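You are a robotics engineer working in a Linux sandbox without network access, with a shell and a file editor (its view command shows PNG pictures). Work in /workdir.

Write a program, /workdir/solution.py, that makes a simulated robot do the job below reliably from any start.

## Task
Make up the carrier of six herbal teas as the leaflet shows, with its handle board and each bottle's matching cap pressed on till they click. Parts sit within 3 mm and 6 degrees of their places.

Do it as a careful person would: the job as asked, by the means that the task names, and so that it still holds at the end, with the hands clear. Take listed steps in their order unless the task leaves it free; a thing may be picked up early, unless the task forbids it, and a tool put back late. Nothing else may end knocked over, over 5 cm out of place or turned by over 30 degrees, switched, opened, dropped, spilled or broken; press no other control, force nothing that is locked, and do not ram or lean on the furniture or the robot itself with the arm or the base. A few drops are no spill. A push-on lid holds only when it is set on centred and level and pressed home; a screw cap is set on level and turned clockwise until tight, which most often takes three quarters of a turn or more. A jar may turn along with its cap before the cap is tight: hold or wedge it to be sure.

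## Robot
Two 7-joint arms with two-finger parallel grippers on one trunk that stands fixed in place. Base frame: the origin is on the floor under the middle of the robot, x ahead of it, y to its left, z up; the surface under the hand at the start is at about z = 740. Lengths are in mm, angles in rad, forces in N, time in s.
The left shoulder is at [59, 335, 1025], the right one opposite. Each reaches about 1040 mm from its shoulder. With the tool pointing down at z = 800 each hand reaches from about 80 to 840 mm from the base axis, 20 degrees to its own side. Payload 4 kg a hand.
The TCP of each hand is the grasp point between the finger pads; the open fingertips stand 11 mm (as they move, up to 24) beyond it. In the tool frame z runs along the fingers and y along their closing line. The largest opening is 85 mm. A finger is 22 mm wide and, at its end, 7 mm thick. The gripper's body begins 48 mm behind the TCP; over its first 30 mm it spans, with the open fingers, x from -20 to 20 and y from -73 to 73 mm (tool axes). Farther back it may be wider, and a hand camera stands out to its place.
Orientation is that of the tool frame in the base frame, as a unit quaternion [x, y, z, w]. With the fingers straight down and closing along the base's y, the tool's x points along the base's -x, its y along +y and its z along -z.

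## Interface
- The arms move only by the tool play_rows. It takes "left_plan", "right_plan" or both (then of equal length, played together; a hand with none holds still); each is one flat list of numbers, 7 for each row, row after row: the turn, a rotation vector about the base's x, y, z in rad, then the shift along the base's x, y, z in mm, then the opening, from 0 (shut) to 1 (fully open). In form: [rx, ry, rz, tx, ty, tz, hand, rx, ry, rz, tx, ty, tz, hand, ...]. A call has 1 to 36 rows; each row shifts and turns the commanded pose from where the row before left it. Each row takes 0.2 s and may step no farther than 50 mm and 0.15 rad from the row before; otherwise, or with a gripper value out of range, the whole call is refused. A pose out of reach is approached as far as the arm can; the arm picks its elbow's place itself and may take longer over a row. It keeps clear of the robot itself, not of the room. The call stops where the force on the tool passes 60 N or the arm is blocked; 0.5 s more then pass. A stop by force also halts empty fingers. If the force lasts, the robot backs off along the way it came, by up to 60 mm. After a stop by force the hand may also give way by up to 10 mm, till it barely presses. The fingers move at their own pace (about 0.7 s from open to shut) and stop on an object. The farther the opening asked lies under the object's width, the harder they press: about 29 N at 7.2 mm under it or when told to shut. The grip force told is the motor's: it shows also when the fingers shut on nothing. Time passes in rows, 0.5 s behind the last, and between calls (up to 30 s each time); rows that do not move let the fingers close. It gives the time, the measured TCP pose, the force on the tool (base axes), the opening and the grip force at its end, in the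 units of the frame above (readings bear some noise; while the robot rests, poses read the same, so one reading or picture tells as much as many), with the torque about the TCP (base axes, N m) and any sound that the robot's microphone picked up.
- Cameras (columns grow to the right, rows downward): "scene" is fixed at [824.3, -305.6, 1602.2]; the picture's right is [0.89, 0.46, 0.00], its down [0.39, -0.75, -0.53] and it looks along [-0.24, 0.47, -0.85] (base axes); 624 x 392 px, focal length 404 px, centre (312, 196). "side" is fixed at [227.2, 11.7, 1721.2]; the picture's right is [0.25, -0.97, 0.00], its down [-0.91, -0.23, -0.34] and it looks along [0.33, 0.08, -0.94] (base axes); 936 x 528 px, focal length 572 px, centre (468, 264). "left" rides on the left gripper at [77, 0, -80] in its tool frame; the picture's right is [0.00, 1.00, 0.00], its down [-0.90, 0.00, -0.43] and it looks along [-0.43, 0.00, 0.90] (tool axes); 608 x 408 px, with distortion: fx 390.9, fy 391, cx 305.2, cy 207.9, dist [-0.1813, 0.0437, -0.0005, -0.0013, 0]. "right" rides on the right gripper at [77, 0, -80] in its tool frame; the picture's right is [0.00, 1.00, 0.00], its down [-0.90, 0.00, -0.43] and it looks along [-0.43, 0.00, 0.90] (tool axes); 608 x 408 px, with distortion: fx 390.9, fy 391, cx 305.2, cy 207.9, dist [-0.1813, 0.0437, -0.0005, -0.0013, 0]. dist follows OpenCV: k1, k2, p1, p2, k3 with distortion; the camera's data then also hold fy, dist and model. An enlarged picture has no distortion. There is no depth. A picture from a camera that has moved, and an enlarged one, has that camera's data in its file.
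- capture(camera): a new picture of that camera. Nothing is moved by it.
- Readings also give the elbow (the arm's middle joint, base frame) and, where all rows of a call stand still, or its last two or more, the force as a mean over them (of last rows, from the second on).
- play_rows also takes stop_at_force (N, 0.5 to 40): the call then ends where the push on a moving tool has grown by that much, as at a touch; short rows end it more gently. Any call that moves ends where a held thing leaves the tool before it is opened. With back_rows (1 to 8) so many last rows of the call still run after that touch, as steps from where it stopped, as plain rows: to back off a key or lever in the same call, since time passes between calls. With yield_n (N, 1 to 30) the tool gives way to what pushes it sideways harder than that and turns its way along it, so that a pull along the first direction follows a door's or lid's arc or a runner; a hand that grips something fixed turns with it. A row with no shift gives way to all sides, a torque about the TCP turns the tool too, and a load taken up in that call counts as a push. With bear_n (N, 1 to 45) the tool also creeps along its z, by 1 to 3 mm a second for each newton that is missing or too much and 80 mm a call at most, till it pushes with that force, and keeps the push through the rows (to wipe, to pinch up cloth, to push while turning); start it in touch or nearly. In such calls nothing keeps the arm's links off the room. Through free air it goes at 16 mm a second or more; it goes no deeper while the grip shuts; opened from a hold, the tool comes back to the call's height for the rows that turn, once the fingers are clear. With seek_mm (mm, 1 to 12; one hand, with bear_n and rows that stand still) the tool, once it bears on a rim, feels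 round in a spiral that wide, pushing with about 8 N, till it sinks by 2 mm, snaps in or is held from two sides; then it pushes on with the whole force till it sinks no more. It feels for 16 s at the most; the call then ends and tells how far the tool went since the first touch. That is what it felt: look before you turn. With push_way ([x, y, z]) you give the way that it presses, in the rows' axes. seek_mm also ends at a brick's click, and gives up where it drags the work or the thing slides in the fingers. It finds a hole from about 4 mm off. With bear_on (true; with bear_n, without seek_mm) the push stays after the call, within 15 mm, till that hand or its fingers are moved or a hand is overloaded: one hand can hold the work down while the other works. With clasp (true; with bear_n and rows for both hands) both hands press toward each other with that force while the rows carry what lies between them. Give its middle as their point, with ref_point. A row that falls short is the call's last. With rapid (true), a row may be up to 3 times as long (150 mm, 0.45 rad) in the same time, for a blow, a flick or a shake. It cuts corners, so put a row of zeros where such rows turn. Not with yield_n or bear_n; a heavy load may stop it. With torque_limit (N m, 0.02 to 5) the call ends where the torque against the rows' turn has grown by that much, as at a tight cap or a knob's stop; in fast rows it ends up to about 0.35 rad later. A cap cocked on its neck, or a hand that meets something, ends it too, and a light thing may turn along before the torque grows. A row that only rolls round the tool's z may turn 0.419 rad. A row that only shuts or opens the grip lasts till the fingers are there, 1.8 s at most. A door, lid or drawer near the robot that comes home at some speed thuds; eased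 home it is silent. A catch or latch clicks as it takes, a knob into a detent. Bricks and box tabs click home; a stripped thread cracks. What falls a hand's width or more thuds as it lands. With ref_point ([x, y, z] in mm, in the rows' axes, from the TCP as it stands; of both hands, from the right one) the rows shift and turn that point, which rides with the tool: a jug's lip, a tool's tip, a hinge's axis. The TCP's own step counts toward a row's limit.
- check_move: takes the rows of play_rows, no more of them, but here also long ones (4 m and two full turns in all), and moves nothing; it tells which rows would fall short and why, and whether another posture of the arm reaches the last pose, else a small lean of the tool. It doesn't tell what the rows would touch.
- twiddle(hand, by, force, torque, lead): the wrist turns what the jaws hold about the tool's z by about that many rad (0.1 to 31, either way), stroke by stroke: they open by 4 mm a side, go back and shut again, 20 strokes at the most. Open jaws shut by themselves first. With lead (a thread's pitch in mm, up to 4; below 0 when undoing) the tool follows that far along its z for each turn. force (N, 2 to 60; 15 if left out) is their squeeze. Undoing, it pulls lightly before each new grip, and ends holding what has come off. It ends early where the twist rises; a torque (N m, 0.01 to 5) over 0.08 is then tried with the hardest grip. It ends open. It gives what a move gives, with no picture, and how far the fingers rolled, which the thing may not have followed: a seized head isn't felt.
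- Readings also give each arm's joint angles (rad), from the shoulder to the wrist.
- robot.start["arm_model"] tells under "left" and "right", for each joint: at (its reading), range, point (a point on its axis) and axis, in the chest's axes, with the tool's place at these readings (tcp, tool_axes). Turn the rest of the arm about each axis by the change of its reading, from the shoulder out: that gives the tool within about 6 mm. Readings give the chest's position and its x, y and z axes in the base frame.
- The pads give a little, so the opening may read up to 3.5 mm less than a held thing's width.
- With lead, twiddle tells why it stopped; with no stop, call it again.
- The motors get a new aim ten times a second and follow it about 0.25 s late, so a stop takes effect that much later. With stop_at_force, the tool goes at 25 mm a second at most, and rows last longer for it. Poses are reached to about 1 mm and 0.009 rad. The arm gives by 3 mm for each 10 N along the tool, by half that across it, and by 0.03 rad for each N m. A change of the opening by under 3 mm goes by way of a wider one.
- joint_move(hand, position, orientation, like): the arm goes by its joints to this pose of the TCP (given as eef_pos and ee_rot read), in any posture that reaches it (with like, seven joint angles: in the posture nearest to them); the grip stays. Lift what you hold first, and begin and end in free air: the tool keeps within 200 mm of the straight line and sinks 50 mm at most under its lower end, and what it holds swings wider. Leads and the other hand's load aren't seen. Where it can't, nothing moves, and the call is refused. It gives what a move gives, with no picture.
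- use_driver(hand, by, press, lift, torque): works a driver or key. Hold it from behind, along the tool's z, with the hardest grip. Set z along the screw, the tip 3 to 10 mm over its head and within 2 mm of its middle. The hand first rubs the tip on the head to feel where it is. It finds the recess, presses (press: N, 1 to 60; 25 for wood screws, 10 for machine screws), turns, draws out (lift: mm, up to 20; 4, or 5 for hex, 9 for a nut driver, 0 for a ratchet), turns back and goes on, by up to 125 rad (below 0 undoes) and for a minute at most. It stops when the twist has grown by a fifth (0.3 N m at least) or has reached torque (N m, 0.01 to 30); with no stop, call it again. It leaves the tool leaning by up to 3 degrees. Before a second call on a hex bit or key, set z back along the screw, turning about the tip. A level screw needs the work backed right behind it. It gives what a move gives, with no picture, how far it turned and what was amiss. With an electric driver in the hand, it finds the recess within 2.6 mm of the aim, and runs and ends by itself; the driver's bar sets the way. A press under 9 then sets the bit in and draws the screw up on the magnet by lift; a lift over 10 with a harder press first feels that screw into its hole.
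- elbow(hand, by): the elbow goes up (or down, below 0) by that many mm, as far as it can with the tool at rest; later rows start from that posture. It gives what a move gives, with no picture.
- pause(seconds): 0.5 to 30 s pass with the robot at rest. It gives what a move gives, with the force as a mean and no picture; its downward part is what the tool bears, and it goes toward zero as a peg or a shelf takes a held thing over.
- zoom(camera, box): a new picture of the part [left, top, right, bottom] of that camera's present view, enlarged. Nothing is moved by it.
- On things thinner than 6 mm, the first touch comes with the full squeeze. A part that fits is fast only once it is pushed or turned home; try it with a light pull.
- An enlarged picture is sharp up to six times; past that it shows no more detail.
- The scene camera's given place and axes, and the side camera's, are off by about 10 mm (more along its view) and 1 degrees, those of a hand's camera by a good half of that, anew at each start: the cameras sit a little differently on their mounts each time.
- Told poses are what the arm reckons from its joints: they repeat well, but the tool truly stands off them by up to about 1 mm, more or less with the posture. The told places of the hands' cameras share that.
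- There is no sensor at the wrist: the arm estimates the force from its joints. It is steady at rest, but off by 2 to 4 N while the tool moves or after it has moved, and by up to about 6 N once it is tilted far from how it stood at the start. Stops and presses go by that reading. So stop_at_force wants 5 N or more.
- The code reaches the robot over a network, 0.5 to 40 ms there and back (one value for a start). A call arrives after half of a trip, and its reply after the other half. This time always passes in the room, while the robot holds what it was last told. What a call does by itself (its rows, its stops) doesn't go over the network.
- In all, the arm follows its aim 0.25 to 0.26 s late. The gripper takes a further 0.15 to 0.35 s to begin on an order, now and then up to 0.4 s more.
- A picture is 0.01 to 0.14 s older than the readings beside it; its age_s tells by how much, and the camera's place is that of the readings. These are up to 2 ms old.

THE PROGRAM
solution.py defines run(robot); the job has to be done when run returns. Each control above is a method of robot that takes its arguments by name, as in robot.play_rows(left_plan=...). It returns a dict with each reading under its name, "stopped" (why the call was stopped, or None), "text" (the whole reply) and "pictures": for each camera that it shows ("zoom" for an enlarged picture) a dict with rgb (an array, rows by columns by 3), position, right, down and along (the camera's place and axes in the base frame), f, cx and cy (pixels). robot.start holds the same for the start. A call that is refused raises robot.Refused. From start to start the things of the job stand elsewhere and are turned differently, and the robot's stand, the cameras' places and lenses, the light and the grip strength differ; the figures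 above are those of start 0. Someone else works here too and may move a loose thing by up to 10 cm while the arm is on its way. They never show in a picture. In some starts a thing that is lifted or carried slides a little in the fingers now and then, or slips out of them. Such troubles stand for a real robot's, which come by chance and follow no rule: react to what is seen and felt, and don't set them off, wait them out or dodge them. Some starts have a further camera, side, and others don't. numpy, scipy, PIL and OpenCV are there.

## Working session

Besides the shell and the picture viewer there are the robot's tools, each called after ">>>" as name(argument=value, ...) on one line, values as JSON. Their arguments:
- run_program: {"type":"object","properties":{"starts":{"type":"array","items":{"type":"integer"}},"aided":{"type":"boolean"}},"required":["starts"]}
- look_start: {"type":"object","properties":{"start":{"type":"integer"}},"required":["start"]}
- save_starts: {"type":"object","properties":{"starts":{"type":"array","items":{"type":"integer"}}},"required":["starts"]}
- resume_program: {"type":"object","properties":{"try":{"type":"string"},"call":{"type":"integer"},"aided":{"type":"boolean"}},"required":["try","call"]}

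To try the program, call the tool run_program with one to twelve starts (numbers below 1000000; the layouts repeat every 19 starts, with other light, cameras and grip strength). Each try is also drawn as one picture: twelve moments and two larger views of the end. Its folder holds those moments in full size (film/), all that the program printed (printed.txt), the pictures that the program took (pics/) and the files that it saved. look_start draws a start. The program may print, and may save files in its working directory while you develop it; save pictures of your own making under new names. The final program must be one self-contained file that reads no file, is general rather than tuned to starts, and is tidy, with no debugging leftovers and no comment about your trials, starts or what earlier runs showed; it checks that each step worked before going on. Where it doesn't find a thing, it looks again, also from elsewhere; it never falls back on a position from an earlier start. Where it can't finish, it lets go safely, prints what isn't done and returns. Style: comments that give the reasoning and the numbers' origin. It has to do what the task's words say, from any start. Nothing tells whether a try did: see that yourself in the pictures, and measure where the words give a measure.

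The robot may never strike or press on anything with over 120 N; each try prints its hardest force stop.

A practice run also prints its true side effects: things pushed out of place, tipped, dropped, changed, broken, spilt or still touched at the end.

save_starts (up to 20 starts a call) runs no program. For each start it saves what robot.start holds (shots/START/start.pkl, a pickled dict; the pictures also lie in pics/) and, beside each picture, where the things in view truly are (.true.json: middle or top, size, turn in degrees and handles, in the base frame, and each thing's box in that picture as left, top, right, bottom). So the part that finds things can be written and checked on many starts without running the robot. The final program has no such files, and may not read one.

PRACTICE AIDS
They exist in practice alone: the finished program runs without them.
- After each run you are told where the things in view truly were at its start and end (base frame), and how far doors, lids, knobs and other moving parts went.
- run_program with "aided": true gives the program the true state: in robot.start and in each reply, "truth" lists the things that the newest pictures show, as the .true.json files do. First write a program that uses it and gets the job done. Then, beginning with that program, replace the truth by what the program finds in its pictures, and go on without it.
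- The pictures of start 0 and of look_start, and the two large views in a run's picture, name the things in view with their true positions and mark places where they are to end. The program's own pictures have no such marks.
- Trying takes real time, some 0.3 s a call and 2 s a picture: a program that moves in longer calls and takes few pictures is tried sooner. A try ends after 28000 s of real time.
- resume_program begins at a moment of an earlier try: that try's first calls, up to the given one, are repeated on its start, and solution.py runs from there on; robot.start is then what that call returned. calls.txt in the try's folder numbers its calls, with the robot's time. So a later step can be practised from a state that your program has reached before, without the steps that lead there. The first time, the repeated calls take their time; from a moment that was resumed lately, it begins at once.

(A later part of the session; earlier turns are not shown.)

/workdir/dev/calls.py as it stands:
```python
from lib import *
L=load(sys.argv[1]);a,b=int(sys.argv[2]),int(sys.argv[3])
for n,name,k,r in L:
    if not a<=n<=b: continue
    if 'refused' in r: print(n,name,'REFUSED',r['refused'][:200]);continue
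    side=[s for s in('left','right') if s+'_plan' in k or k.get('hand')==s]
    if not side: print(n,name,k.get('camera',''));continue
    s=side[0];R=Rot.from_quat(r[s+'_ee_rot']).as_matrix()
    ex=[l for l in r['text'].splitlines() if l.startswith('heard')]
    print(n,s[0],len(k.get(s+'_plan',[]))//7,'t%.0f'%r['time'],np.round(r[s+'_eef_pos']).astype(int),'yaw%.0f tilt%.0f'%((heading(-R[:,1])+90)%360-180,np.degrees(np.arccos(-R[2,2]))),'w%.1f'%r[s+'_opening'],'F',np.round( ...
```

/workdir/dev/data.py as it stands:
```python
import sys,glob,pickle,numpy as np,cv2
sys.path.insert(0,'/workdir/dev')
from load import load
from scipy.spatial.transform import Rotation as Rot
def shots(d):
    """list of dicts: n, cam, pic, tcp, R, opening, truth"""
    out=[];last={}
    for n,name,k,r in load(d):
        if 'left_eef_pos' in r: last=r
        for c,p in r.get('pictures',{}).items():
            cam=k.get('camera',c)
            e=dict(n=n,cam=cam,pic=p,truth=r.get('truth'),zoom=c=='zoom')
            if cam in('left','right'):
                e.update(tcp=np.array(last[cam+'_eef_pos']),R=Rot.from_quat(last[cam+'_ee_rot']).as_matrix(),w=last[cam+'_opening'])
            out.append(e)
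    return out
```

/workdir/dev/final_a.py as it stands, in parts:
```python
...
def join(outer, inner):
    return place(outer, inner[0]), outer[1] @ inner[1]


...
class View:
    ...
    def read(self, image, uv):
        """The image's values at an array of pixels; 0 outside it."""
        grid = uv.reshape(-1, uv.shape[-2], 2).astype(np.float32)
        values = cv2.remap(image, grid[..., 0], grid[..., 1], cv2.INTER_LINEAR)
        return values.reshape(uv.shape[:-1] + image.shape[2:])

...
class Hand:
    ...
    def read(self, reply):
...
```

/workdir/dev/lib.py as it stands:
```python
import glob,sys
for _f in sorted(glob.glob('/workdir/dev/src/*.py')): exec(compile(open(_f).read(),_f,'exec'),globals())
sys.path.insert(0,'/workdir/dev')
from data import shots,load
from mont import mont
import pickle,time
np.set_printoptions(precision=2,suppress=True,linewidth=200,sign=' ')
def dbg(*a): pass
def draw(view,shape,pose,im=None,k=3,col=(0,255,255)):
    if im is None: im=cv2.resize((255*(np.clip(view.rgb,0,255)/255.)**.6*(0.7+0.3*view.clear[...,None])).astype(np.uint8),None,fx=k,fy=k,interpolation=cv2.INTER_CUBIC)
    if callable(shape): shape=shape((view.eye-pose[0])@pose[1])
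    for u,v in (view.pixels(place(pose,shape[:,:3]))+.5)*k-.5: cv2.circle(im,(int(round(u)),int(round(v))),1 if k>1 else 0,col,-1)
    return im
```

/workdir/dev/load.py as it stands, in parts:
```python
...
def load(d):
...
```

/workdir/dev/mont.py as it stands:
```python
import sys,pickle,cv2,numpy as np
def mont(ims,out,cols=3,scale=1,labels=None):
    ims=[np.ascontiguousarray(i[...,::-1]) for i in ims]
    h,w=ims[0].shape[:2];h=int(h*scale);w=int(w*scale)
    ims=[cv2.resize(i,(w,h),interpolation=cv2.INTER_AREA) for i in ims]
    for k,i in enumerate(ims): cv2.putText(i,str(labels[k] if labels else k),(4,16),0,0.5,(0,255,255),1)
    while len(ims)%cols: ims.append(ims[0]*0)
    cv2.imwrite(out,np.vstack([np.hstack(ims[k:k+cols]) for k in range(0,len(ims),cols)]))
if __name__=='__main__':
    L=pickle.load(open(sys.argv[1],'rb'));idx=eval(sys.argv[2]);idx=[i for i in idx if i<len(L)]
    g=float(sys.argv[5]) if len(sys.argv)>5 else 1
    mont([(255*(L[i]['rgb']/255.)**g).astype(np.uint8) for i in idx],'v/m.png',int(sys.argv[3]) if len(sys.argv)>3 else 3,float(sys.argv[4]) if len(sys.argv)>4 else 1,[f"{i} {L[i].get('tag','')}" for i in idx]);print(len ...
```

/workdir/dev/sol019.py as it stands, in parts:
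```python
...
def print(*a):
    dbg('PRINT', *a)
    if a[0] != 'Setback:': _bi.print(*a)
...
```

>>> run_program(starts=[102], aided=true)

```text
start 102: the program ran to its end; ended at 143 s after 85 calls; force stops 0; side effects: none; picture: runs/025_start102/film.png
truly, at the start (base frame, mm): wooden bottle carrier middle [697.0, 129.0, 771.0], turned -83.0 degrees; short divider middle [749.0, -35.0, 777.0], turned 0.0 degrees; short divider middle [749.0, -75.0, 777.0], turned 0.0 degrees; yellow tea bottle middle [437.0, 212.0, 802.0], turned -59.0 degrees; yellow tea bottle middle [736.0, 391.0, 802.0], turned 37.0 degrees; red tea bottle middle [715.0, 304.0, 802.0], turned 41.0 degrees; red tea bottle middle [628.0, 424.0, 802.0], turned 4.0 degrees; green tea bottle middle [571.0, 285.0, 802.0], turned 15.0 degrees; green tea bottle middle [450.0, 358.0, 802.0], turned 11.0 degrees; handle board middle [749.0, -115.0, 829.0], turned 0.0 degrees; yellow bottle cap middle [495.0, 55.0, 747.0], turned 127.0 degrees; yellow bottle cap middle [479.0, -158.0, 747.0], turned 103.0 degrees; red bottle cap middle [407.0, -6.0, 747.0], turned 113.0 degrees; red bottle cap middle [501.0, -42.0, 747.0], turned 78.0 degrees; green bottle cap middle [591.0, -202.0, 747.0], turned 128.0 degrees; green bottle cap middle [591.0, -96.0, 747.0], turned 55.0 degrees
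truly, at the end (base frame, mm): wooden bottle carrier middle [697.0, 129.0, 771.0], turned -83.0 degrees; short divider middle [693.0, 158.0, 781.0], turned 7.0 degrees; short divider middle [701.0, 99.0, 781.0], turned 7.0 degrees; yellow tea bottle middle [437.0, 212.0, 802.0], turned -59.0 degrees; yellow tea bottle middle [736.0, 391.0, 802.0], turned 37.0 degrees; red tea bottle middle [715.0, 304.0, 802.0], turned 41.0 degrees; red tea bottle middle [628.0, 424.0, 802.0], turned 4.0 degrees; green tea bottle middle [571.0, 285.0, 802.0], turned 15.0 degrees; green tea bottle middle [450.0, 358.0, 802.0], turned 11.0 degrees; handle board middle [697.0, 129.0, 833.0], turned 97.0 degrees; yellow bottle cap middle [495.0, 55.0, 747.0], turned 127.0 degrees; yellow bottle cap middle [479.0, -158.0, 747.0], turned 103.0 degrees; red bottle cap middle [407.0, -6.0, 747.0], turned 113.0 degrees; red bottle cap middle [501.0, -42.0, 747.0], turned 78.0 degrees; green bottle cap middle [591.0, -202.0, 747.0], turned 128.0 degrees; green bottle cap middle [591.0, -96.0, 747.0], turned 55.0 degrees
handle in
```

```bash
cd /workdir; sed -n 36,82p runs/023_start102/calls.txt | awk '{printf "%s:%s:%s ",$1,$2,$4}'; echo; sed -n 150,200p runs/023_start102/calls.txt | awk '{printf "%s:%s:%s ",$1,$2,$4}'; echo; cd dev; python calls.py ../runs/025_start102 38 85 q | grep -v capture | cut -c1-190; grep "take handle\|elbow" ../runs/025_start102/log.txt
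```

```text
36:61.3:play_rows 37:62.3:play_rows 38:63.6:play_rows 39:65.3:play_rows 40:65.3:capture 41:69.3:play_rows 42:71.8:play_rows 43:73.4:elbow 44:73.4:capture 45:74.6:play_rows 46:74.6:capture 47:75.4:play_rows 48:77.1:play_rows 49:78.6:play_rows 50:78.6:capture 51:81.0:play_rows 52:84.7:elbow 53:88.4:play_rows 54:88.4:capture 55:89.9:play_rows 56:89.9:capture 57:90.7:play_rows 58:92.4:play_rows 59:93.9:play_rows 60:93.9:capture 61:97.2:play_rows 62:97.2:capture 63:98.2:play_rows 64:98.9:play_rows 65:98.9:capture 66:99.9:play_rows 67:107.6:play_rows 68:109.1:play_rows 69:109.8:play_rows 70:111.1:play_rows 71:112.8:play_rows 72:112.8:capture 73:117.5:play_rows 74:120.2:play_rows 75:125.9:play_rows 76:128.0:play_rows 77:128.9:play_rows 78:129.8:play_rows 79:136.5:play_rows 80:138.7:elbow 81:141.2:play_rows 82:145.4:play_rows 
150:252.7:play_rows 151:255.3:elbow 152:258.2:play_rows 153:259.0:elbow 154:261.5:play_rows 155:263.6:elbow 156:266.5:play_rows 157:267.3:elbow 158:284.4:joint_move 159:286.3:play_rows 160:286.3:capture 161:287.7:play_rows 162:287.7:capture 163:289.6:play_rows 164:289.6:capture 165:291.3:play_rows 166:291.4:capture 167:293.0:play_rows 168:293.0:capture 169:294.8:play_rows 170:294.8:capture 171:305.0:play_rows 172:305.0:capture 173:306.9:play_rows 174:306.9:capture 175:308.8:play_rows 176:308.8:capture 177:311.3:play_rows 178:311.3:capture 179:313.8:play_rows 180:313.8:capture 181:315.6:play_rows 182:315.6:capture 183:331.6:play_rows 184:333.3:play_rows 185:337.3:play_rows 186:338.6:elbow 187:338.7:capture 188:339.9:play_rows 189:339.9:capture 190:340.7:play_rows 191:343.1:play_rows 192:344.6:play_rows 193:344.6:capture 194:352.4:play_rows 195:355.1:elbow 196:355.1:capture 197:356.9:play_rows 198:357.6:play_rows 199:357.6:capture 200:358.6:play_rows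 
38 l 6 t63 [ 688  159  885] yaw7 tilt25 w22.0 F [ 0 -1  1] elb [  308   213  1344] q [ 0.5  0.7  0.2  1.5  0.1  0.6 -0.6] 
40 l 15 t67 [  340   351  1090] yaw-0 tilt0 w22.0 F [ 1  0 -1] elb [   29   339  1444] q [ 0.1 -0.1  0.2  1.8  0.   1.4  0.1] 
41 r 10 t70 [ 739 -114  974] yaw-0 tilt49 w24.8 F [ 0 -2  0] elb [ 247 -146 1354] q [ 0.8  0.7  0.6  1.6  0.2  0.1 -0.6] 
42 r 0 t71 [ 739 -115  975] yaw-0 tilt49 w24.8 F [-1 -2  0] elb [ 253 -161 1359] q [ 0.7  0.6  0.5  1.6  0.5  0.2 -1. ] 
44 r 2 t72 [ 738 -116  942] yaw-0 tilt49 w24.8 F [ 0 -1  0] elb [ 261 -141 1343] q [ 0.8  0.7  0.5  1.7  0.5  0.1 -1. ] 
46 r 1 t73 [ 739 -115  937] yaw-1 tilt49 w24.8 F [ 0  0  1] elb [ 262 -134 1337] q [ 0.8  0.7  0.5  1.6  0.5  0.1 -1. ] 
47 r 6 t75 [ 739 -115  914] yaw-1 tilt49 w24.8 F [ 0 -2  1] elb [ 268 -119 1323] q [ 0.8  0.8  0.6  1.7  0.5  0.  -1. ] 
48 r 2 t76 [ 739 -115  914] yaw-1 tilt49 w4.9 F [ 0 -2  1] elb [ 268 -119 1323] q [ 0.8  0.8  0.6  1.7  0.5  0.  -1. ] 
50 r 8 t79 [ 618 -200  942] yaw-1 tilt49 w4.9 F [ 0 -1  0] elb [ 182 -140 1380] q [ 1.   0.6  0.9  2.1  0.5 -0.2 -1. ] 
51 r 0 t82 [ 618 -200  942] yaw-1 tilt49 w5.2 F [ 1 -1  0] elb [ 211 -230 1405] q [ 0.6  0.4  0.3  2.1 -0.7 -0.3  0.4] 
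52 l 15 t86 [744 -74 959] yaw-0 tilt25 w24.1 F [ 1 -2  0] elb [  361   111  1221] q [ 0.6  1.1  0.1  0.4  0.2  1.3 -0.6] 
54 l 4 t87 [744 -74 839] yaw-0 tilt25 w24.1 F [ 1 -2  0] elb [  366   103  1204] q [ 0.7  1.1  0.1  0.7  0.2  0.9 -0.7] 
56 l 1 t88 [744 -74 833] yaw-0 tilt25 w24.1 F [ 1 -1  1] elb [  366   102  1202] q [ 0.7  1.1  0.1  0.7  0.2  0.9 -0.7] 
57 l 6 t90 [744 -74 810] yaw-0 tilt25 w24.1 F [-1 -2  0] elb [  370    99  1192] q [ 0.7  1.2  0.1  0.7  0.2  0.9 -0.7] 
58 l 2 t91 [744 -74 811] yaw-0 tilt25 w4.9 F [ 1 -3  0] elb [  369    99  1192] q [ 0.7  1.2  0.1  0.7  0.2  0.9 -0.7] 
60 l 12 t94 [ 696  100  899] yaw7 tilt25 w4.9 F [ 0 -1 -1] elb [  314   193  1331] q [ 0.5  0.8  0.1  1.3  0.2  0.7 -0.7] 
62 l 2 t96 [ 696  100  887] yaw7 tilt25 w4.9 F [ 2 -1 -1] elb [  316   190  1328] q [ 0.5  0.8  0.1  1.3  0.2  0.7 -0.7] 
63 l 1 t96 [ 696  100  888] yaw7 tilt25 w4.9 F [ 0 -1 -1] elb [  316   190  1328] q [ 0.5  0.8  0.1  1.3  0.2  0.7 -0.7] 
65 l 1 t97 [ 696   99  882] yaw7 tilt25 w4.9 F [ 2  1  1] elb [  317   188  1326] q [ 0.5  0.8  0.1  1.4  0.2  0.7 -0.7] 
66 l 36 t105 [ 696  100  815] yaw7 tilt25 w4.9 F [ 0 -2  2] elb [  339   171  1296] q [ 0.5  0.9  0.2  1.4  0.2  0.5 -0.8] stopped in row 36 (left hand): the force on the tool changed by as 
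67 l 1 t106 [ 696  100  815] yaw7 tilt25 w4.9 F [ 0 -2  2] elb [  340   171  1296] q [ 0.5  0.9  0.2  1.4  0.2  0.5 -0.8] 
68 l 2 t107 [ 696  100  815] yaw7 tilt25 w22.0 F [ 2 -2  1] elb [  340   171  1296] q [ 0.5  0.9  0.2  1.4  0.2  0.5 -0.8] 
69 l 6 t109 [ 696   99  883] yaw7 tilt25 w22.0 F [ 0 -1  0] elb [  317   188  1326] q [ 0.5  0.8  0.1  1.4  0.2  0.7 -0.7] 
71 l 17 t113 [  340   350  1089] yaw-0 tilt0 w22.0 F [ 1 -1  0] elb [   28   338  1444] q [ 0.1 -0.1  0.1  1.8  0.   1.4  0.1] 
72 r 6 t115 [618 -75 942] yaw-1 tilt49 w5.2 F [-1 -2  0] elb [ 136  -58 1337] q [ 1.3  0.7  1.   1.9 -1.3  0.1  0.5] 
73 r 30 t122 [  697    10  1019] yaw97 tilt49 w5.2 F [ 1 -1 -1] elb [ 412 -233 1234] q [ 0.3  1.   0.5  0.6 -1.3  1.6  1.7] 
75 r 5 t124 [  699   119  1001] yaw97 tilt49 w5.2 F [ 0  0 -2] elb [ 423 -188 1184] q [ 0.4  1.2  0.5  0.4 -1.3  1.5  1.5] 
76 r 1 t124 [  698   119  1001] yaw97 tilt49 w5.2 F [ 0  0 -1] elb [ 423 -188 1184] q [ 0.4  1.2  0.5  0.4 -1.3  1.5  1.5] 
78 r 2 t125 [ 699  118  995] yaw97 tilt49 w5.2 F [ 1  0 -1] elb [ 423 -187 1183] q [ 0.4  1.2  0.5  0.4 -1.3  1.5  1.5] 
79 r 36 t133 [ 699  118  920] yaw97 tilt49 w5.2 F [ 0  0  2] elb [ 422 -172 1171] q [ 0.4  1.2  0.5  0.6 -1.3  1.4  1.7] 
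80 r 6 t134 [ 698  119  918] yaw97 tilt49 w5.2 F [-1 -1  0] elb [ 422 -173 1170] q [ 0.4  1.2  0.5  0.6 -1.3  1.4  1.7] stopped in row 5 (right hand): the force on the tool changed by as muc
81 r 1 t135 [ 699  119  919] yaw97 tilt49 w5.2 F [-2  0 -1] elb [ 423 -173 1168] q [ 0.4  1.2  0.5  0.6 -1.3  1.4  1.6] 
82 r 2 t136 [ 699  118  918] yaw97 tilt49 w24.8 F [-1 -1  0] elb [ 423 -174 1168] q [ 0.4  1.2  0.5  0.6 -1.3  1.4  1.6] 
83 r 6 t138 [ 699  118  988] yaw97 tilt49 w24.8 F [ 0 -1 -1] elb [ 422 -186 1185] q [ 0.4  1.2  0.5  0.4 -1.3  1.5  1.5] 
85 r 16 t143 [ 360 -420 1091] yaw0 tilt0 w24.8 F [ 1 -1  0] elb [  55 -354 1445] q [ 1.  -0.1  1.2  1.7  0.1  1.4  0.2] 
[40] take handle [ 748.69 -114.56  744.44] cost 5.2 yaw -0 put 97 tilt 49
[42] elbow [ 253.  -161.  1359.2] [0.742, 0.648, 0.468, 1.614, 0.513, 0.162, -0.951] [ 0.14 -0.14  0.89]
[51] elbow [ 211.  -230.1 1405. ] [0.62, 0.44, 0.304, 2.128, -0.717, -0.276, 0.361] [-0.11  0.   -0.25]
```

View /workdir/runs/023_start102/film.png

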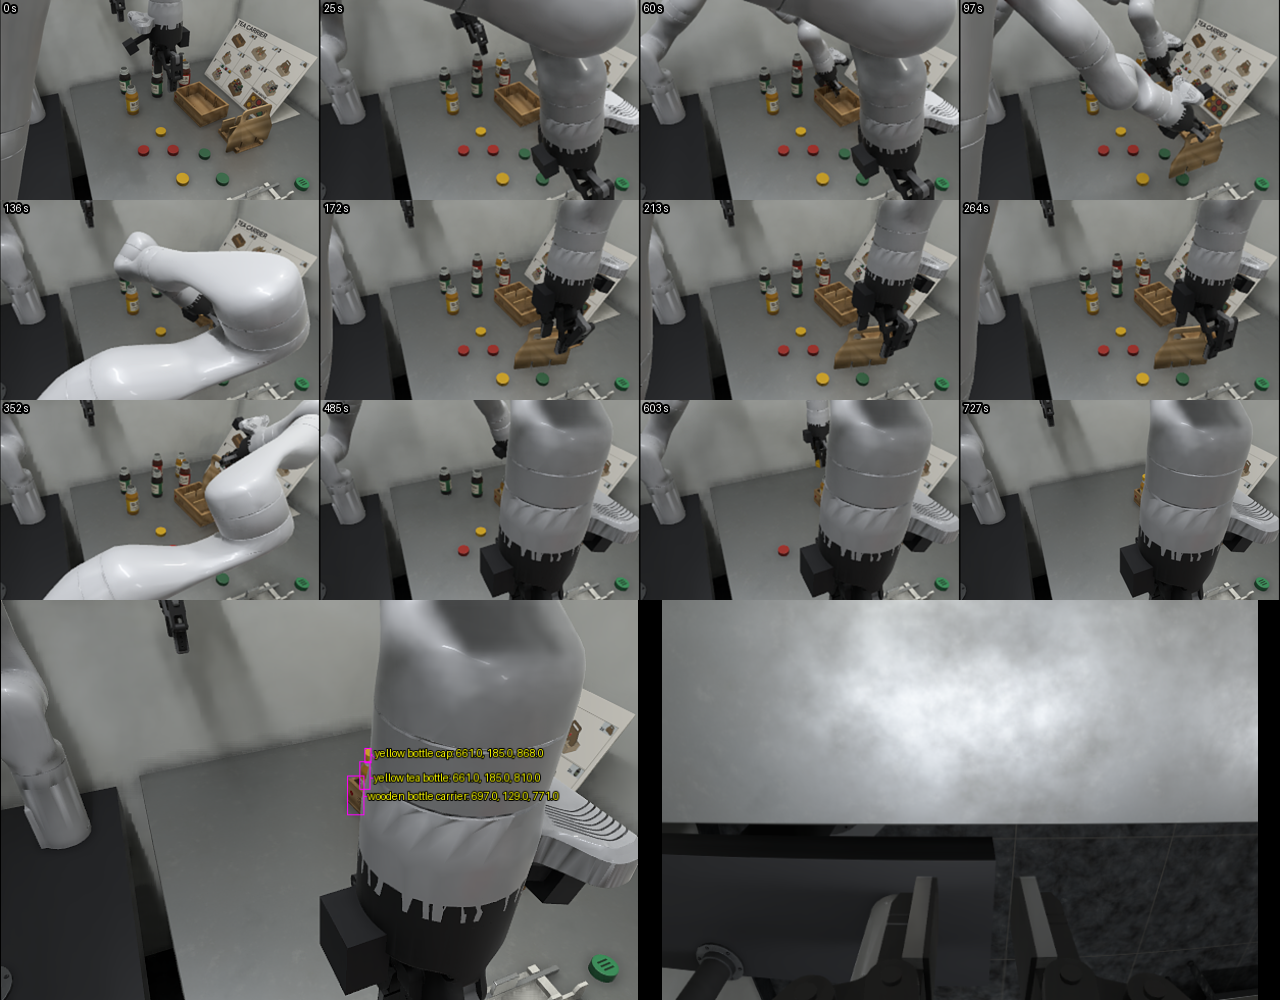

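```bash
cd /workdir/dev; cat > q6.py <<'E'
from lib import *
for d in sys.argv[1:]:
    L=load(d);o=[]
    for n,name,k,r in L[:100]:
        if 'refused' in r or not ('right_plan' in k or k.get('hand')=='right') or n<10: continue
        q=r['right_joint angles'];o.append('%.1f/%.1f'%(q[4],q[5]))
    print(d[-7:],' '.join(o[:12]))
E
python q6.py ../runs/020_start*; grep -c POSTURE ../runs/02[012]_start*/log.txt | grep -v ":0"; grep -h "take handle" ../runs/020_start*/log.txt | cut -c40-; python - <<'E'
from lib import *
import glob
for d in sorted(glob.glob('../runs/01[3-9]_start*')):
    try: t=open(d+'/log.txt').read()
    except: continue
    if 'POSTURE' in t: print(d[-11:],t.count('POSTURE'),t.count('no way there'),[l[:110] for l in t.splitlines() if 'POSTURE' in l][:1])
E
```

```text
start83 0.5/0.2 0.8/0.2 0.8/0.1 0.8/0.1 0.8/0.0 0.8/0.0 0.8/-0.3 -0.5/-0.2 -0.9/0.0 -1.1/1.6 -1.1/1.5 -1.1/1.5
start84 -0.0/0.4 0.2/0.4 0.2/0.3 0.2/0.3 0.2/0.3 0.2/0.3 0.3/0.1 0.3/0.1 0.2/0.3 0.0/1.0 -0.7/1.1 -0.7/1.0
start85 0.3/0.5 0.3/0.4 0.3/0.4 0.3/0.3 0.3/0.3 0.4/0.1 0.4/0.1 0.3/0.3 0.1/0.9 -0.6/0.9 -0.5/0.9 -0.5/0.9
start86 0.4/0.5 0.4/0.4 0.4/0.4 0.4/0.3 0.4/0.3 0.5/0.1 0.5/0.1 0.4/0.3 0.2/1.3 -0.6/1.4 -0.6/1.4 -0.6/1.4
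start87 0.4/0.5 0.4/0.4 0.4/0.4 0.4/0.3 0.4/0.3 0.5/0.1 0.5/0.1 0.4/0.3 0.2/1.3 -0.4/1.4 -0.4/1.4 -0.4/1.4
start88 0.2/0.4 0.2/0.4 0.2/0.3 0.2/0.3 0.2/0.3 0.2/0.1 0.2/0.1 0.2/0.3 0.0/0.9 -0.5/1.0 -0.5/0.9 -0.5/0.9
start89 0.4/0.5 0.4/0.4 0.4/0.4 0.4/0.3 0.4/0.3 0.5/0.1 0.5/0.1 0.4/0.3 0.2/1.0 -0.4/1.1 -0.4/1.1 -0.4/1.1
start90 0.1/0.4 0.1/0.4 0.1/0.4 0.1/0.4 0.1/0.3 0.1/0.3 0.2/0.1 0.2/0.1 0.1/0.3 -0.0/1.3 -0.5/1.3 -0.4/1.4
start91 0.1/0.4 0.4/0.5 0.4/0.4 0.4/0.3 0.4/0.3 0.4/0.3 0.5/0.1 0.5/0.1 0.4/0.3 0.2/1.1 -0.4/1.1 -0.4/1.1
start92 0.2/0.4 0.2/0.3 0.2/0.3 0.2/0.3 0.2/0.3 0.3/0.1 0.3/0.1 0.2/0.3 0.0/1.1 -0.5/1.2 -0.5/1.2 -0.5/1.2
start93 0.4/0.5 0.4/0.4 0.4/0.4 0.4/0.3 0.4/0.3 0.5/0.1 0.5/0.1 0.4/0.3 0.2/1.1 -0.5/1.2 -0.5/1.1 -0.5/1.1
start94 0.2/0.5 0.2/0.4 0.2/0.3 0.2/0.3 0.2/0.3 0.3/0.1 0.3/0.1 0.2/0.3 0.0/0.9 -0.5/1.0 -0.5/1.0 -0.5/1.0
84] cost 5.2 yaw -0 put 97 tilt 49
51] cost 4.6 yaw 0 put 87 tilt 40
32] cost 4.5 yaw -0 put 77 tilt 40
54] cost 4.7 yaw -0 put 92 tilt 40
16] cost 4.7 yaw -0 put 96 tilt 40
99] cost 4.6 yaw -0 put 84 tilt 40
04] cost 4.6 yaw -0 put 83 tilt 40
49] cost 4.7 yaw -0 put 93 tilt 40
] cost 5.0 yaw -30 put 93 tilt 40
56] cost 4.6 yaw 0 put 85 tilt 40
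43] cost 4.7 yaw -0 put 96 tilt 40
7 ] cost 4.7 yaw -0 put 93 tilt 40
72] cost 4.5 yaw -0 put 80 tilt 40
019_start82 1 0 ['[624] POSTURE [-2.218, -0.117, -1.737, 1.682, -0.119, 1.442, 0.492] [-0.154, 0.117, -0.002, 1.822, -0.051, 0.9']
```

```bash
cd /workdir; cat > solution.py <<'E'
import numpy as np
from scipy.spatial.transform import Rotation as Rot
def tool(yaw, tilt):
    return (Rot.from_euler('z', yaw, degrees=True) * Rot.from_euler('xy', [180, -tilt], degrees=True)).as_quat().tolist()
def run(robot):
    def show(t, r): print(t, np.round(r['right_eef_pos']), np.round(r['right_joint angles'], 2), np.round(r['right_elbow']), 't%.0f' % r['time'])
    show('start', robot.start)
    like = [-0.154, 0.117, -0.002, 1.822, -0.051, 0.99, -0.1]
    for pos, tilt in (((360, -420, 1090), 0), ((360, -420, 1090), 0), ((500, -294, 1050), 0), ((500, -350, 1090), 30), ((650, -350, 1100), 55), ((700, -350, 1130), 70), ((360, -420, 1090), 0)):
        try:
            r = robot.joint_move(hand='right', position=list(pos), orientation=tool(0, tilt), like=like)
            show(str((pos, tilt)), r)
        except robot.Refused as e:
            print(pos, tilt, 'refused', str(e)[:60])
E
sed -n 74,104p runs/023_start102/calls.txt | awk '{printf "%s:%s:%s ",$1,$2,$4}'
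```

```text
74:120.2:play_rows 75:125.9:play_rows 76:128.0:play_rows 77:128.9:play_rows 78:129.8:play_rows 79:136.5:play_rows 80:138.7:elbow 81:141.2:play_rows 82:145.4:play_rows 83:146.1:play_rows 84:147.0:play_rows 85:148.3:play_rows 86:150.8:play_rows 87:153.8:play_rows 88:155.4:elbow 89:157.2:play_rows 90:159.5:elbow 91:161.6:play_rows 92:162.4:elbow 93:163.7:play_rows 94:164.6:play_rows 95:165.9:play_rows 96:166.8:play_rows 97:167.7:play_rows 98:169.6:play_rows 99:172.3:elbow 100:174.3:play_rows 101:175.1:elbow 102:177.0:play_rows 103:179.2:elbow 104:181.3:play_rows 
```

>>> resume_program(try="023_start102", call=92)

```text
start 102: the program ran to its end; ended at 188 s after 7 calls; force stops 0; side effects: none; picture: runs/026_start102/film.png
truly, at the start (base frame, mm): wooden bottle carrier middle [697.0, 129.0, 771.0], turned -83.0 degrees; short divider middle [749.0, -35.0, 777.0], turned 0.0 degrees; short divider middle [749.0, -75.0, 777.0], turned 0.0 degrees; yellow tea bottle middle [437.0, 212.0, 802.0], turned -59.0 degrees; yellow tea bottle middle [736.0, 391.0, 802.0], turned 37.0 degrees; red tea bottle middle [715.0, 304.0, 802.0], turned 41.0 degrees; red tea bottle middle [628.0, 424.0, 802.0], turned 4.0 degrees; green tea bottle middle [571.0, 285.0, 802.0], turned 15.0 degrees; green tea bottle middle [450.0, 358.0, 802.0], turned 11.0 degrees; handle board middle [749.0, -115.0, 829.0], turned 0.0 degrees; yellow bottle cap middle [495.0, 55.0, 747.0], turned 127.0 degrees; yellow bottle cap middle [479.0, -158.0, 747.0], turned 103.0 degrees; red bottle cap middle [407.0, -6.0, 747.0], turned 113.0 degrees; red bottle cap middle [501.0, -42.0, 747.0], turned 78.0 degrees; green bottle cap middle [591.0, -202.0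, 747.0], turned 128.0 degrees; green bottle cap middle [591.0, -96.0, 747.0], turned 55.0 degrees
truly, at the end (base frame, mm): wooden bottle carrier middle [697.0, 129.0, 771.0], turned -83.0 degrees; short divider middle [693.0, 159.0, 781.0], turned 7.0 degrees; short divider middle [700.0, 99.0, 781.0], turned 7.0 degrees; yellow tea bottle middle [437.0, 212.0, 802.0], turned -59.0 degrees; yellow tea bottle middle [736.0, 391.0, 802.0], turned 37.0 degrees; red tea bottle middle [715.0, 304.0, 802.0], turned 41.0 degrees; red tea bottle middle [628.0, 424.0, 802.0], turned 4.0 degrees; green tea bottle middle [571.0, 285.0, 802.0], turned 15.0 degrees; green tea bottle middle [450.0, 358.0, 802.0], turned 11.0 degrees; handle board middle [616.0, -153.0, 825.0], turned -15.0 degrees; yellow bottle cap middle [495.0, 55.0, 747.0], turned 127.0 degrees; yellow bottle cap middle [479.0, -158.0, 747.0], turned 103.0 degrees; red bottle cap middle [407.0, -6.0, 747.0], turned 113.0 degrees; red bottle cap middle [501.0, -42.0, 747.0], turned 78.0 degrees; green bottle cap middle [591.0, -202.0, 747.0], turned 128.0 degrees; green bottle cap middle [591.0, -96.0, 747.0], turned 55.0 degrees
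start [ 359. -420. 1090.] [-1.57  0.3  -1.62  1.69 -2.83 -1.48  3.06] [  48. -451. 1428.] t163
(360, -420, 1090) 0 refused it found no way there; nothing moved
(360, -420, 1090) 0 refused it found no way there; nothing moved
((500, -294, 1050), 0) [ 500. -294. 1050.] [ 0.1   0.32  0.03  1.45 -0.01  1.37 -0.07] [ 194. -322. 1424.] t176
((500, -350, 1090), 30) [ 500. -350. 1090.] [-0.01 -0.04  0.06  1.89 -0.05  0.77  0.1 ] [  44. -335. 1445.] t178
((650, -350, 1100), 55) [ 650. -350. 1100.] [-0.4   0.19 -0.39  1.94  0.34  0.08 -0.27] [ 127. -365. 1439.] t181
((700, -350, 1130), 70) [ 700. -350. 1130.] [-0.15  0.26 -0.12  1.99  0.09 -0.33 -0.04] [ 163. -352. 1432.] t183
((360, -420, 1090), 0) [ 360. -420. 1090.] [-0.31  0.   -0.01  1.72 -0.    1.42  0.3 ] [  59. -335. 1446.] t188
```

```bash
cd /workdir; cat > solution.py <<'E'
import numpy as np
from scipy.spatial.transform import Rotation as Rot
def tool(yaw, tilt):
    return (Rot.from_euler('z', yaw, degrees=True) * Rot.from_euler('xy', [180, -tilt], degrees=True)).as_quat().tolist()
def run(robot):
    like = [-0.154, 0.117, -0.002, 1.822, -0.051, 0.99, -0.1]
    def move(side, pos, like):
        try:
            r = robot.joint_move(hand=side, position=list(pos), orientation=tool(0, 0), like=like)
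            return str(np.round(r[side + '_joint angles'], 1)[4:]) + (r['stopped'] or '')[:30]
        except robot.Refused as e:
            return 'refused'
    for side, s, y in (('right', -1, 294), ('left', 1, 245)):
        for flip in ([0, .3, 0, 1.5, -3, -1.4, 3], [0, .3, 0, 1.5, 3, -1.4, -3]):
            for pos in ((500, s * y, 1050), (570, s * (y - 40), 1090), (640, s * y, 1090)):
                a = move(side, (500, s * y, 1050), flip)
                print(side, pos, a, '->', move(side, pos, like))
        move(side, (350, s * 380, 1090), like)
E
```

```text
(no output)
```

>>> resume_program(try="023_start102", call=92)

```text
start 102: the program ran to its end; ended at 496 s after 26 calls; force stops 0; side effects: none; picture: runs/027_start102/film.png
truly, at the start (base frame, mm): wooden bottle carrier middle [697.0, 129.0, 771.0], turned -83.0 degrees; short divider middle [749.0, -35.0, 777.0], turned 0.0 degrees; short divider middle [749.0, -75.0, 777.0], turned 0.0 degrees; yellow tea bottle middle [437.0, 212.0, 802.0], turned -59.0 degrees; yellow tea bottle middle [736.0, 391.0, 802.0], turned 37.0 degrees; red tea bottle middle [715.0, 304.0, 802.0], turned 41.0 degrees; red tea bottle middle [628.0, 424.0, 802.0], turned 4.0 degrees; green tea bottle middle [571.0, 285.0, 802.0], turned 15.0 degrees; green tea bottle middle [450.0, 358.0, 802.0], turned 11.0 degrees; handle board middle [749.0, -115.0, 829.0], turned 0.0 degrees; yellow bottle cap middle [495.0, 55.0, 747.0], turned 127.0 degrees; yellow bottle cap middle [479.0, -158.0, 747.0], turned 103.0 degrees; red bottle cap middle [407.0, -6.0, 747.0], turned 113.0 degrees; red bottle cap middle [501.0, -42.0, 747.0], turned 78.0 degrees; green bottle cap middle [591.0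, -202.0, 747.0], turned 128.0 degrees; green bottle cap middle [591.0, -96.0, 747.0], turned 55.0 degrees
truly, at the end (base frame, mm): wooden bottle carrier middle [697.0, 129.0, 771.0], turned -83.0 degrees; short divider middle [693.0, 159.0, 781.0], turned 7.0 degrees; short divider middle [700.0, 99.0, 781.0], turned 7.0 degrees; yellow tea bottle middle [437.0, 212.0, 802.0], turned -59.0 degrees; yellow tea bottle middle [736.0, 391.0, 802.0], turned 37.0 degrees; red tea bottle middle [715.0, 304.0, 802.0], turned 41.0 degrees; red tea bottle middle [628.0, 424.0, 802.0], turned 4.0 degrees; green tea bottle middle [571.0, 285.0, 802.0], turned 15.0 degrees; green tea bottle middle [450.0, 358.0, 802.0], turned 11.0 degrees; handle board middle [616.0, -153.0, 825.0], turned -15.0 degrees; yellow bottle cap middle [495.0, 55.0, 747.0], turned 127.0 degrees; yellow bottle cap middle [479.0, -158.0, 747.0], turned 103.0 degrees; red bottle cap middle [407.0, -6.0, 747.0], turned 113.0 degrees; red bottle cap middle [501.0, -42.0, 747.0], turned 78.0 degrees; green bottle cap middle [591.0, -202.0, 747.0], turned 128.0 degrees; green bottle cap middle [591.0, -96.0, 747.0], turned 55.0 degrees
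right (500, -294, 1050) [-3.  -1.4  3. ] -> [-0.   1.4 -0.1]
right (570, -254, 1090) [-3.  -1.4  3. ] -> [-0.2  1.6 -0. ]
right (640, -294, 1090) [-3.  -1.4  3. ] -> [-0.2  1.8  0. ]
right (500, -294, 1050) [ 3.  -1.4 -3.1] -> [-0.   1.4 -0.1]
right (570, -254, 1090) [ 3.  -1.4 -3. ] -> [-0.2  1.6 -0. ]
right (640, -294, 1090) [ 3.  -1.4 -3. ] -> [-0.1  1.7 -0. ]
left (500, 245, 1050) [-3.  -1.4  2.8] -> [-0.   1.4 -0.2]
left (570, 205, 1090) [-3.  -1.4  2.8] -> [-0.2  1.6 -0.1]
left (640, 245, 1090) [-3.  -1.4  2.8] -> [-0.1  1.8 -0.1]
left (500, 245, 1050) [ 2.8 -1.4 -3. ] -> [-0.   1.4 -0.2]
left (570, 205, 1090) [ 2.8 -1.4 -3. ] -> [-0.2  1.6 -0.1]
left (640, 245, 1090) [ 2.8 -1.4 -3. ] -> [ 1.4 -0.4 -0.4]stopped (left hand): the arm w
```

```bash
cd /workdir && wc -l dev/src/*.py && cat dev/build.py && cat dev/ed.py && cat dev/src/00_head.py
```

```text
   116 dev/src/00_head.py
   221 dev/src/20_vision.py
   265 dev/src/30_hand.py
   255 dev/src/40_things.py
   228 dev/src/45_fallen.py
   234 dev/src/50_bench.py
   435 dev/src/60_rescue.py
   417 dev/src/70_job.py
  2171 total
import glob,sys,re
src=''.join(open(f).read() for f in sorted(glob.glob('/workdir/dev/src/*.py')))
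if 'final' in sys.argv:
    src=''.join(l for l in src.splitlines(True) if not l.strip().startswith('dbg('))
else:
    for a in sys.argv[1:]: src+=open('/workdir/dev/%s.py'%a).read()
    src+=open('/workdir/dev/recorder.py').read()
compile(src,'solution.py','exec')
open('/workdir/solution.py','w').write(src);print(len(src.splitlines()),'lines')
H='/workdir/dev/src/30_hand.py';B='/workdir/dev/src/50_bench.py';R='/workdir/dev/src/60_rescue.py';J='/workdir/dev/src/70_job.py';T='/workdir/dev/src/40_things.py';F='/workdir/dev/src/45_fallen.py';V='/workdir/dev/src/20_vision.py';P='/workdir/dev/src/00_head.py'
def sub(f,a,b):
    s=open(f).read(); assert s.count(a)==1,(f,s.count(a),a); open(f,'w').write(s.replace(a,b))
def between(f,a,b,new):
    s=open(f).read();i=s.index(a);j=s.index(b,i) if b else len(s);open(f,'w').write(s[:i]+new+s[j:])
"""Makes up the carrier of six herbal teas in the leaflet's order: two dividers,
the handle board, the yellow, red and green bottles, then their caps.

Everything is found with the hands' cameras, each first trued against its own
fingers. A part is looked at again just before it is gripped, and the carrier
just before a part goes in. Parts are lowered by touch and checked by eye; the
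handle and the caps count only once their click is heard. After any setback the
worktop is surveyed anew, and a part that has fallen is stood up again.

Lengths are in mm; yaw and tilt in degrees. A pose is (place, axes as columns).
"""
import collections
import copy
import functools
import itertools
import operator

import cv2
import numpy as np
from numpy.linalg import norm
from scipy.spatial import cKDTree
from scipy.spatial.transform import Rotation as Rot

UP = np.array([0.0, 0.0, 1.0])
TABLE = 740.0   # height of the worktop, as the robot's description gives it
WALL = 494.0    # y of the wall that ends the worktop at the robot's left
FIRST, SECOND = operator.itemgetter(0), operator.itemgetter(1)


class Setback(Exception):
    """A step did not go as meant; the job looks again and tries anew.
    If a part is lost, near is where to look for it first."""

    def __init__(self, what, near=None):
        super().__init__(what)
        self.near = near


# ---------------------------------------------------------------- poses

def spin(yaw):
    return Rot.from_euler('z', yaw, degrees=True).as_matrix()


def tool(yaw, tilt):
    """Tool axes: fingers down, camera on the far side, turned by yaw about the
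    vertical, the wrist leaning back by tilt about the closing line."""
    return spin(yaw) @ Rot.from_euler('xy', [180, -tilt], degrees=True).as_matrix()


def turn(vector):
    return Rot.from_rotvec(vector).as_matrix()


def rotvec(axes):
    return Rot.from_matrix(axes).as_rotvec()


def heading(vector):
    return np.degrees(np.arctan2(vector[1], vector[0]))


def place(pose, points):
    """Points given in a pose's frame, in the frame that the pose is given in."""
    return pose[0] + np.asarray(points, float) @ pose[1].T


def join(outer, inner):
    return place(outer, inner[0]), outer[1] @ inner[1]


def undo(pose):
    return -pose[0] @ pose[1], pose[1].T


def at(x, y, z, yaw=0.0):
    return np.array([x, y, z], float), spin(yaw)


def raised(pose, height):
    return pose[0] + height * UP, pose[1]


def backed(pose, length):
    """A tool's pose drawn back along its fingers."""
    return pose[0] - length * pose[1][:, 2], pose[1]


def apart(one, other):
    """The distance of two poses seen from above."""
    return norm((one[0] - other[0])[:2])


def along(way, count=9):
    """Poses spread over the straight legs of a way."""
    return [(a[0] + s * (b[0] - a[0]), turn(s * rotvec(b[1] @ a[1].T)) @ a[1])
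            for a, b in zip(way, way[1:]) for s in np.linspace(0, 1, count)]


def unit(vector):
    return vector / (norm(vector) + 1e-9)


def angle(one, other):
    return np.arccos(np.clip(unit(one) @ unit(other), -1, 1))


def lattice(*spans):
    """All combinations of (limit, step) ranges; a 0 stands for no move."""
    axes = [np.arange(-s[0], s[0] + 1e-6, s[1]) if s else [0.0] for s in spans]
    return np.stack(np.meshgrid(*axes), -1).reshape(-1, len(spans))


def sideways(limit, step, yaws=0):
    """Level moves as (shift, turn): a square of shifts, each with a range of turns in rad."""
    return lattice((limit, step), (limit, step), 0, 0, 0, yaws)
```

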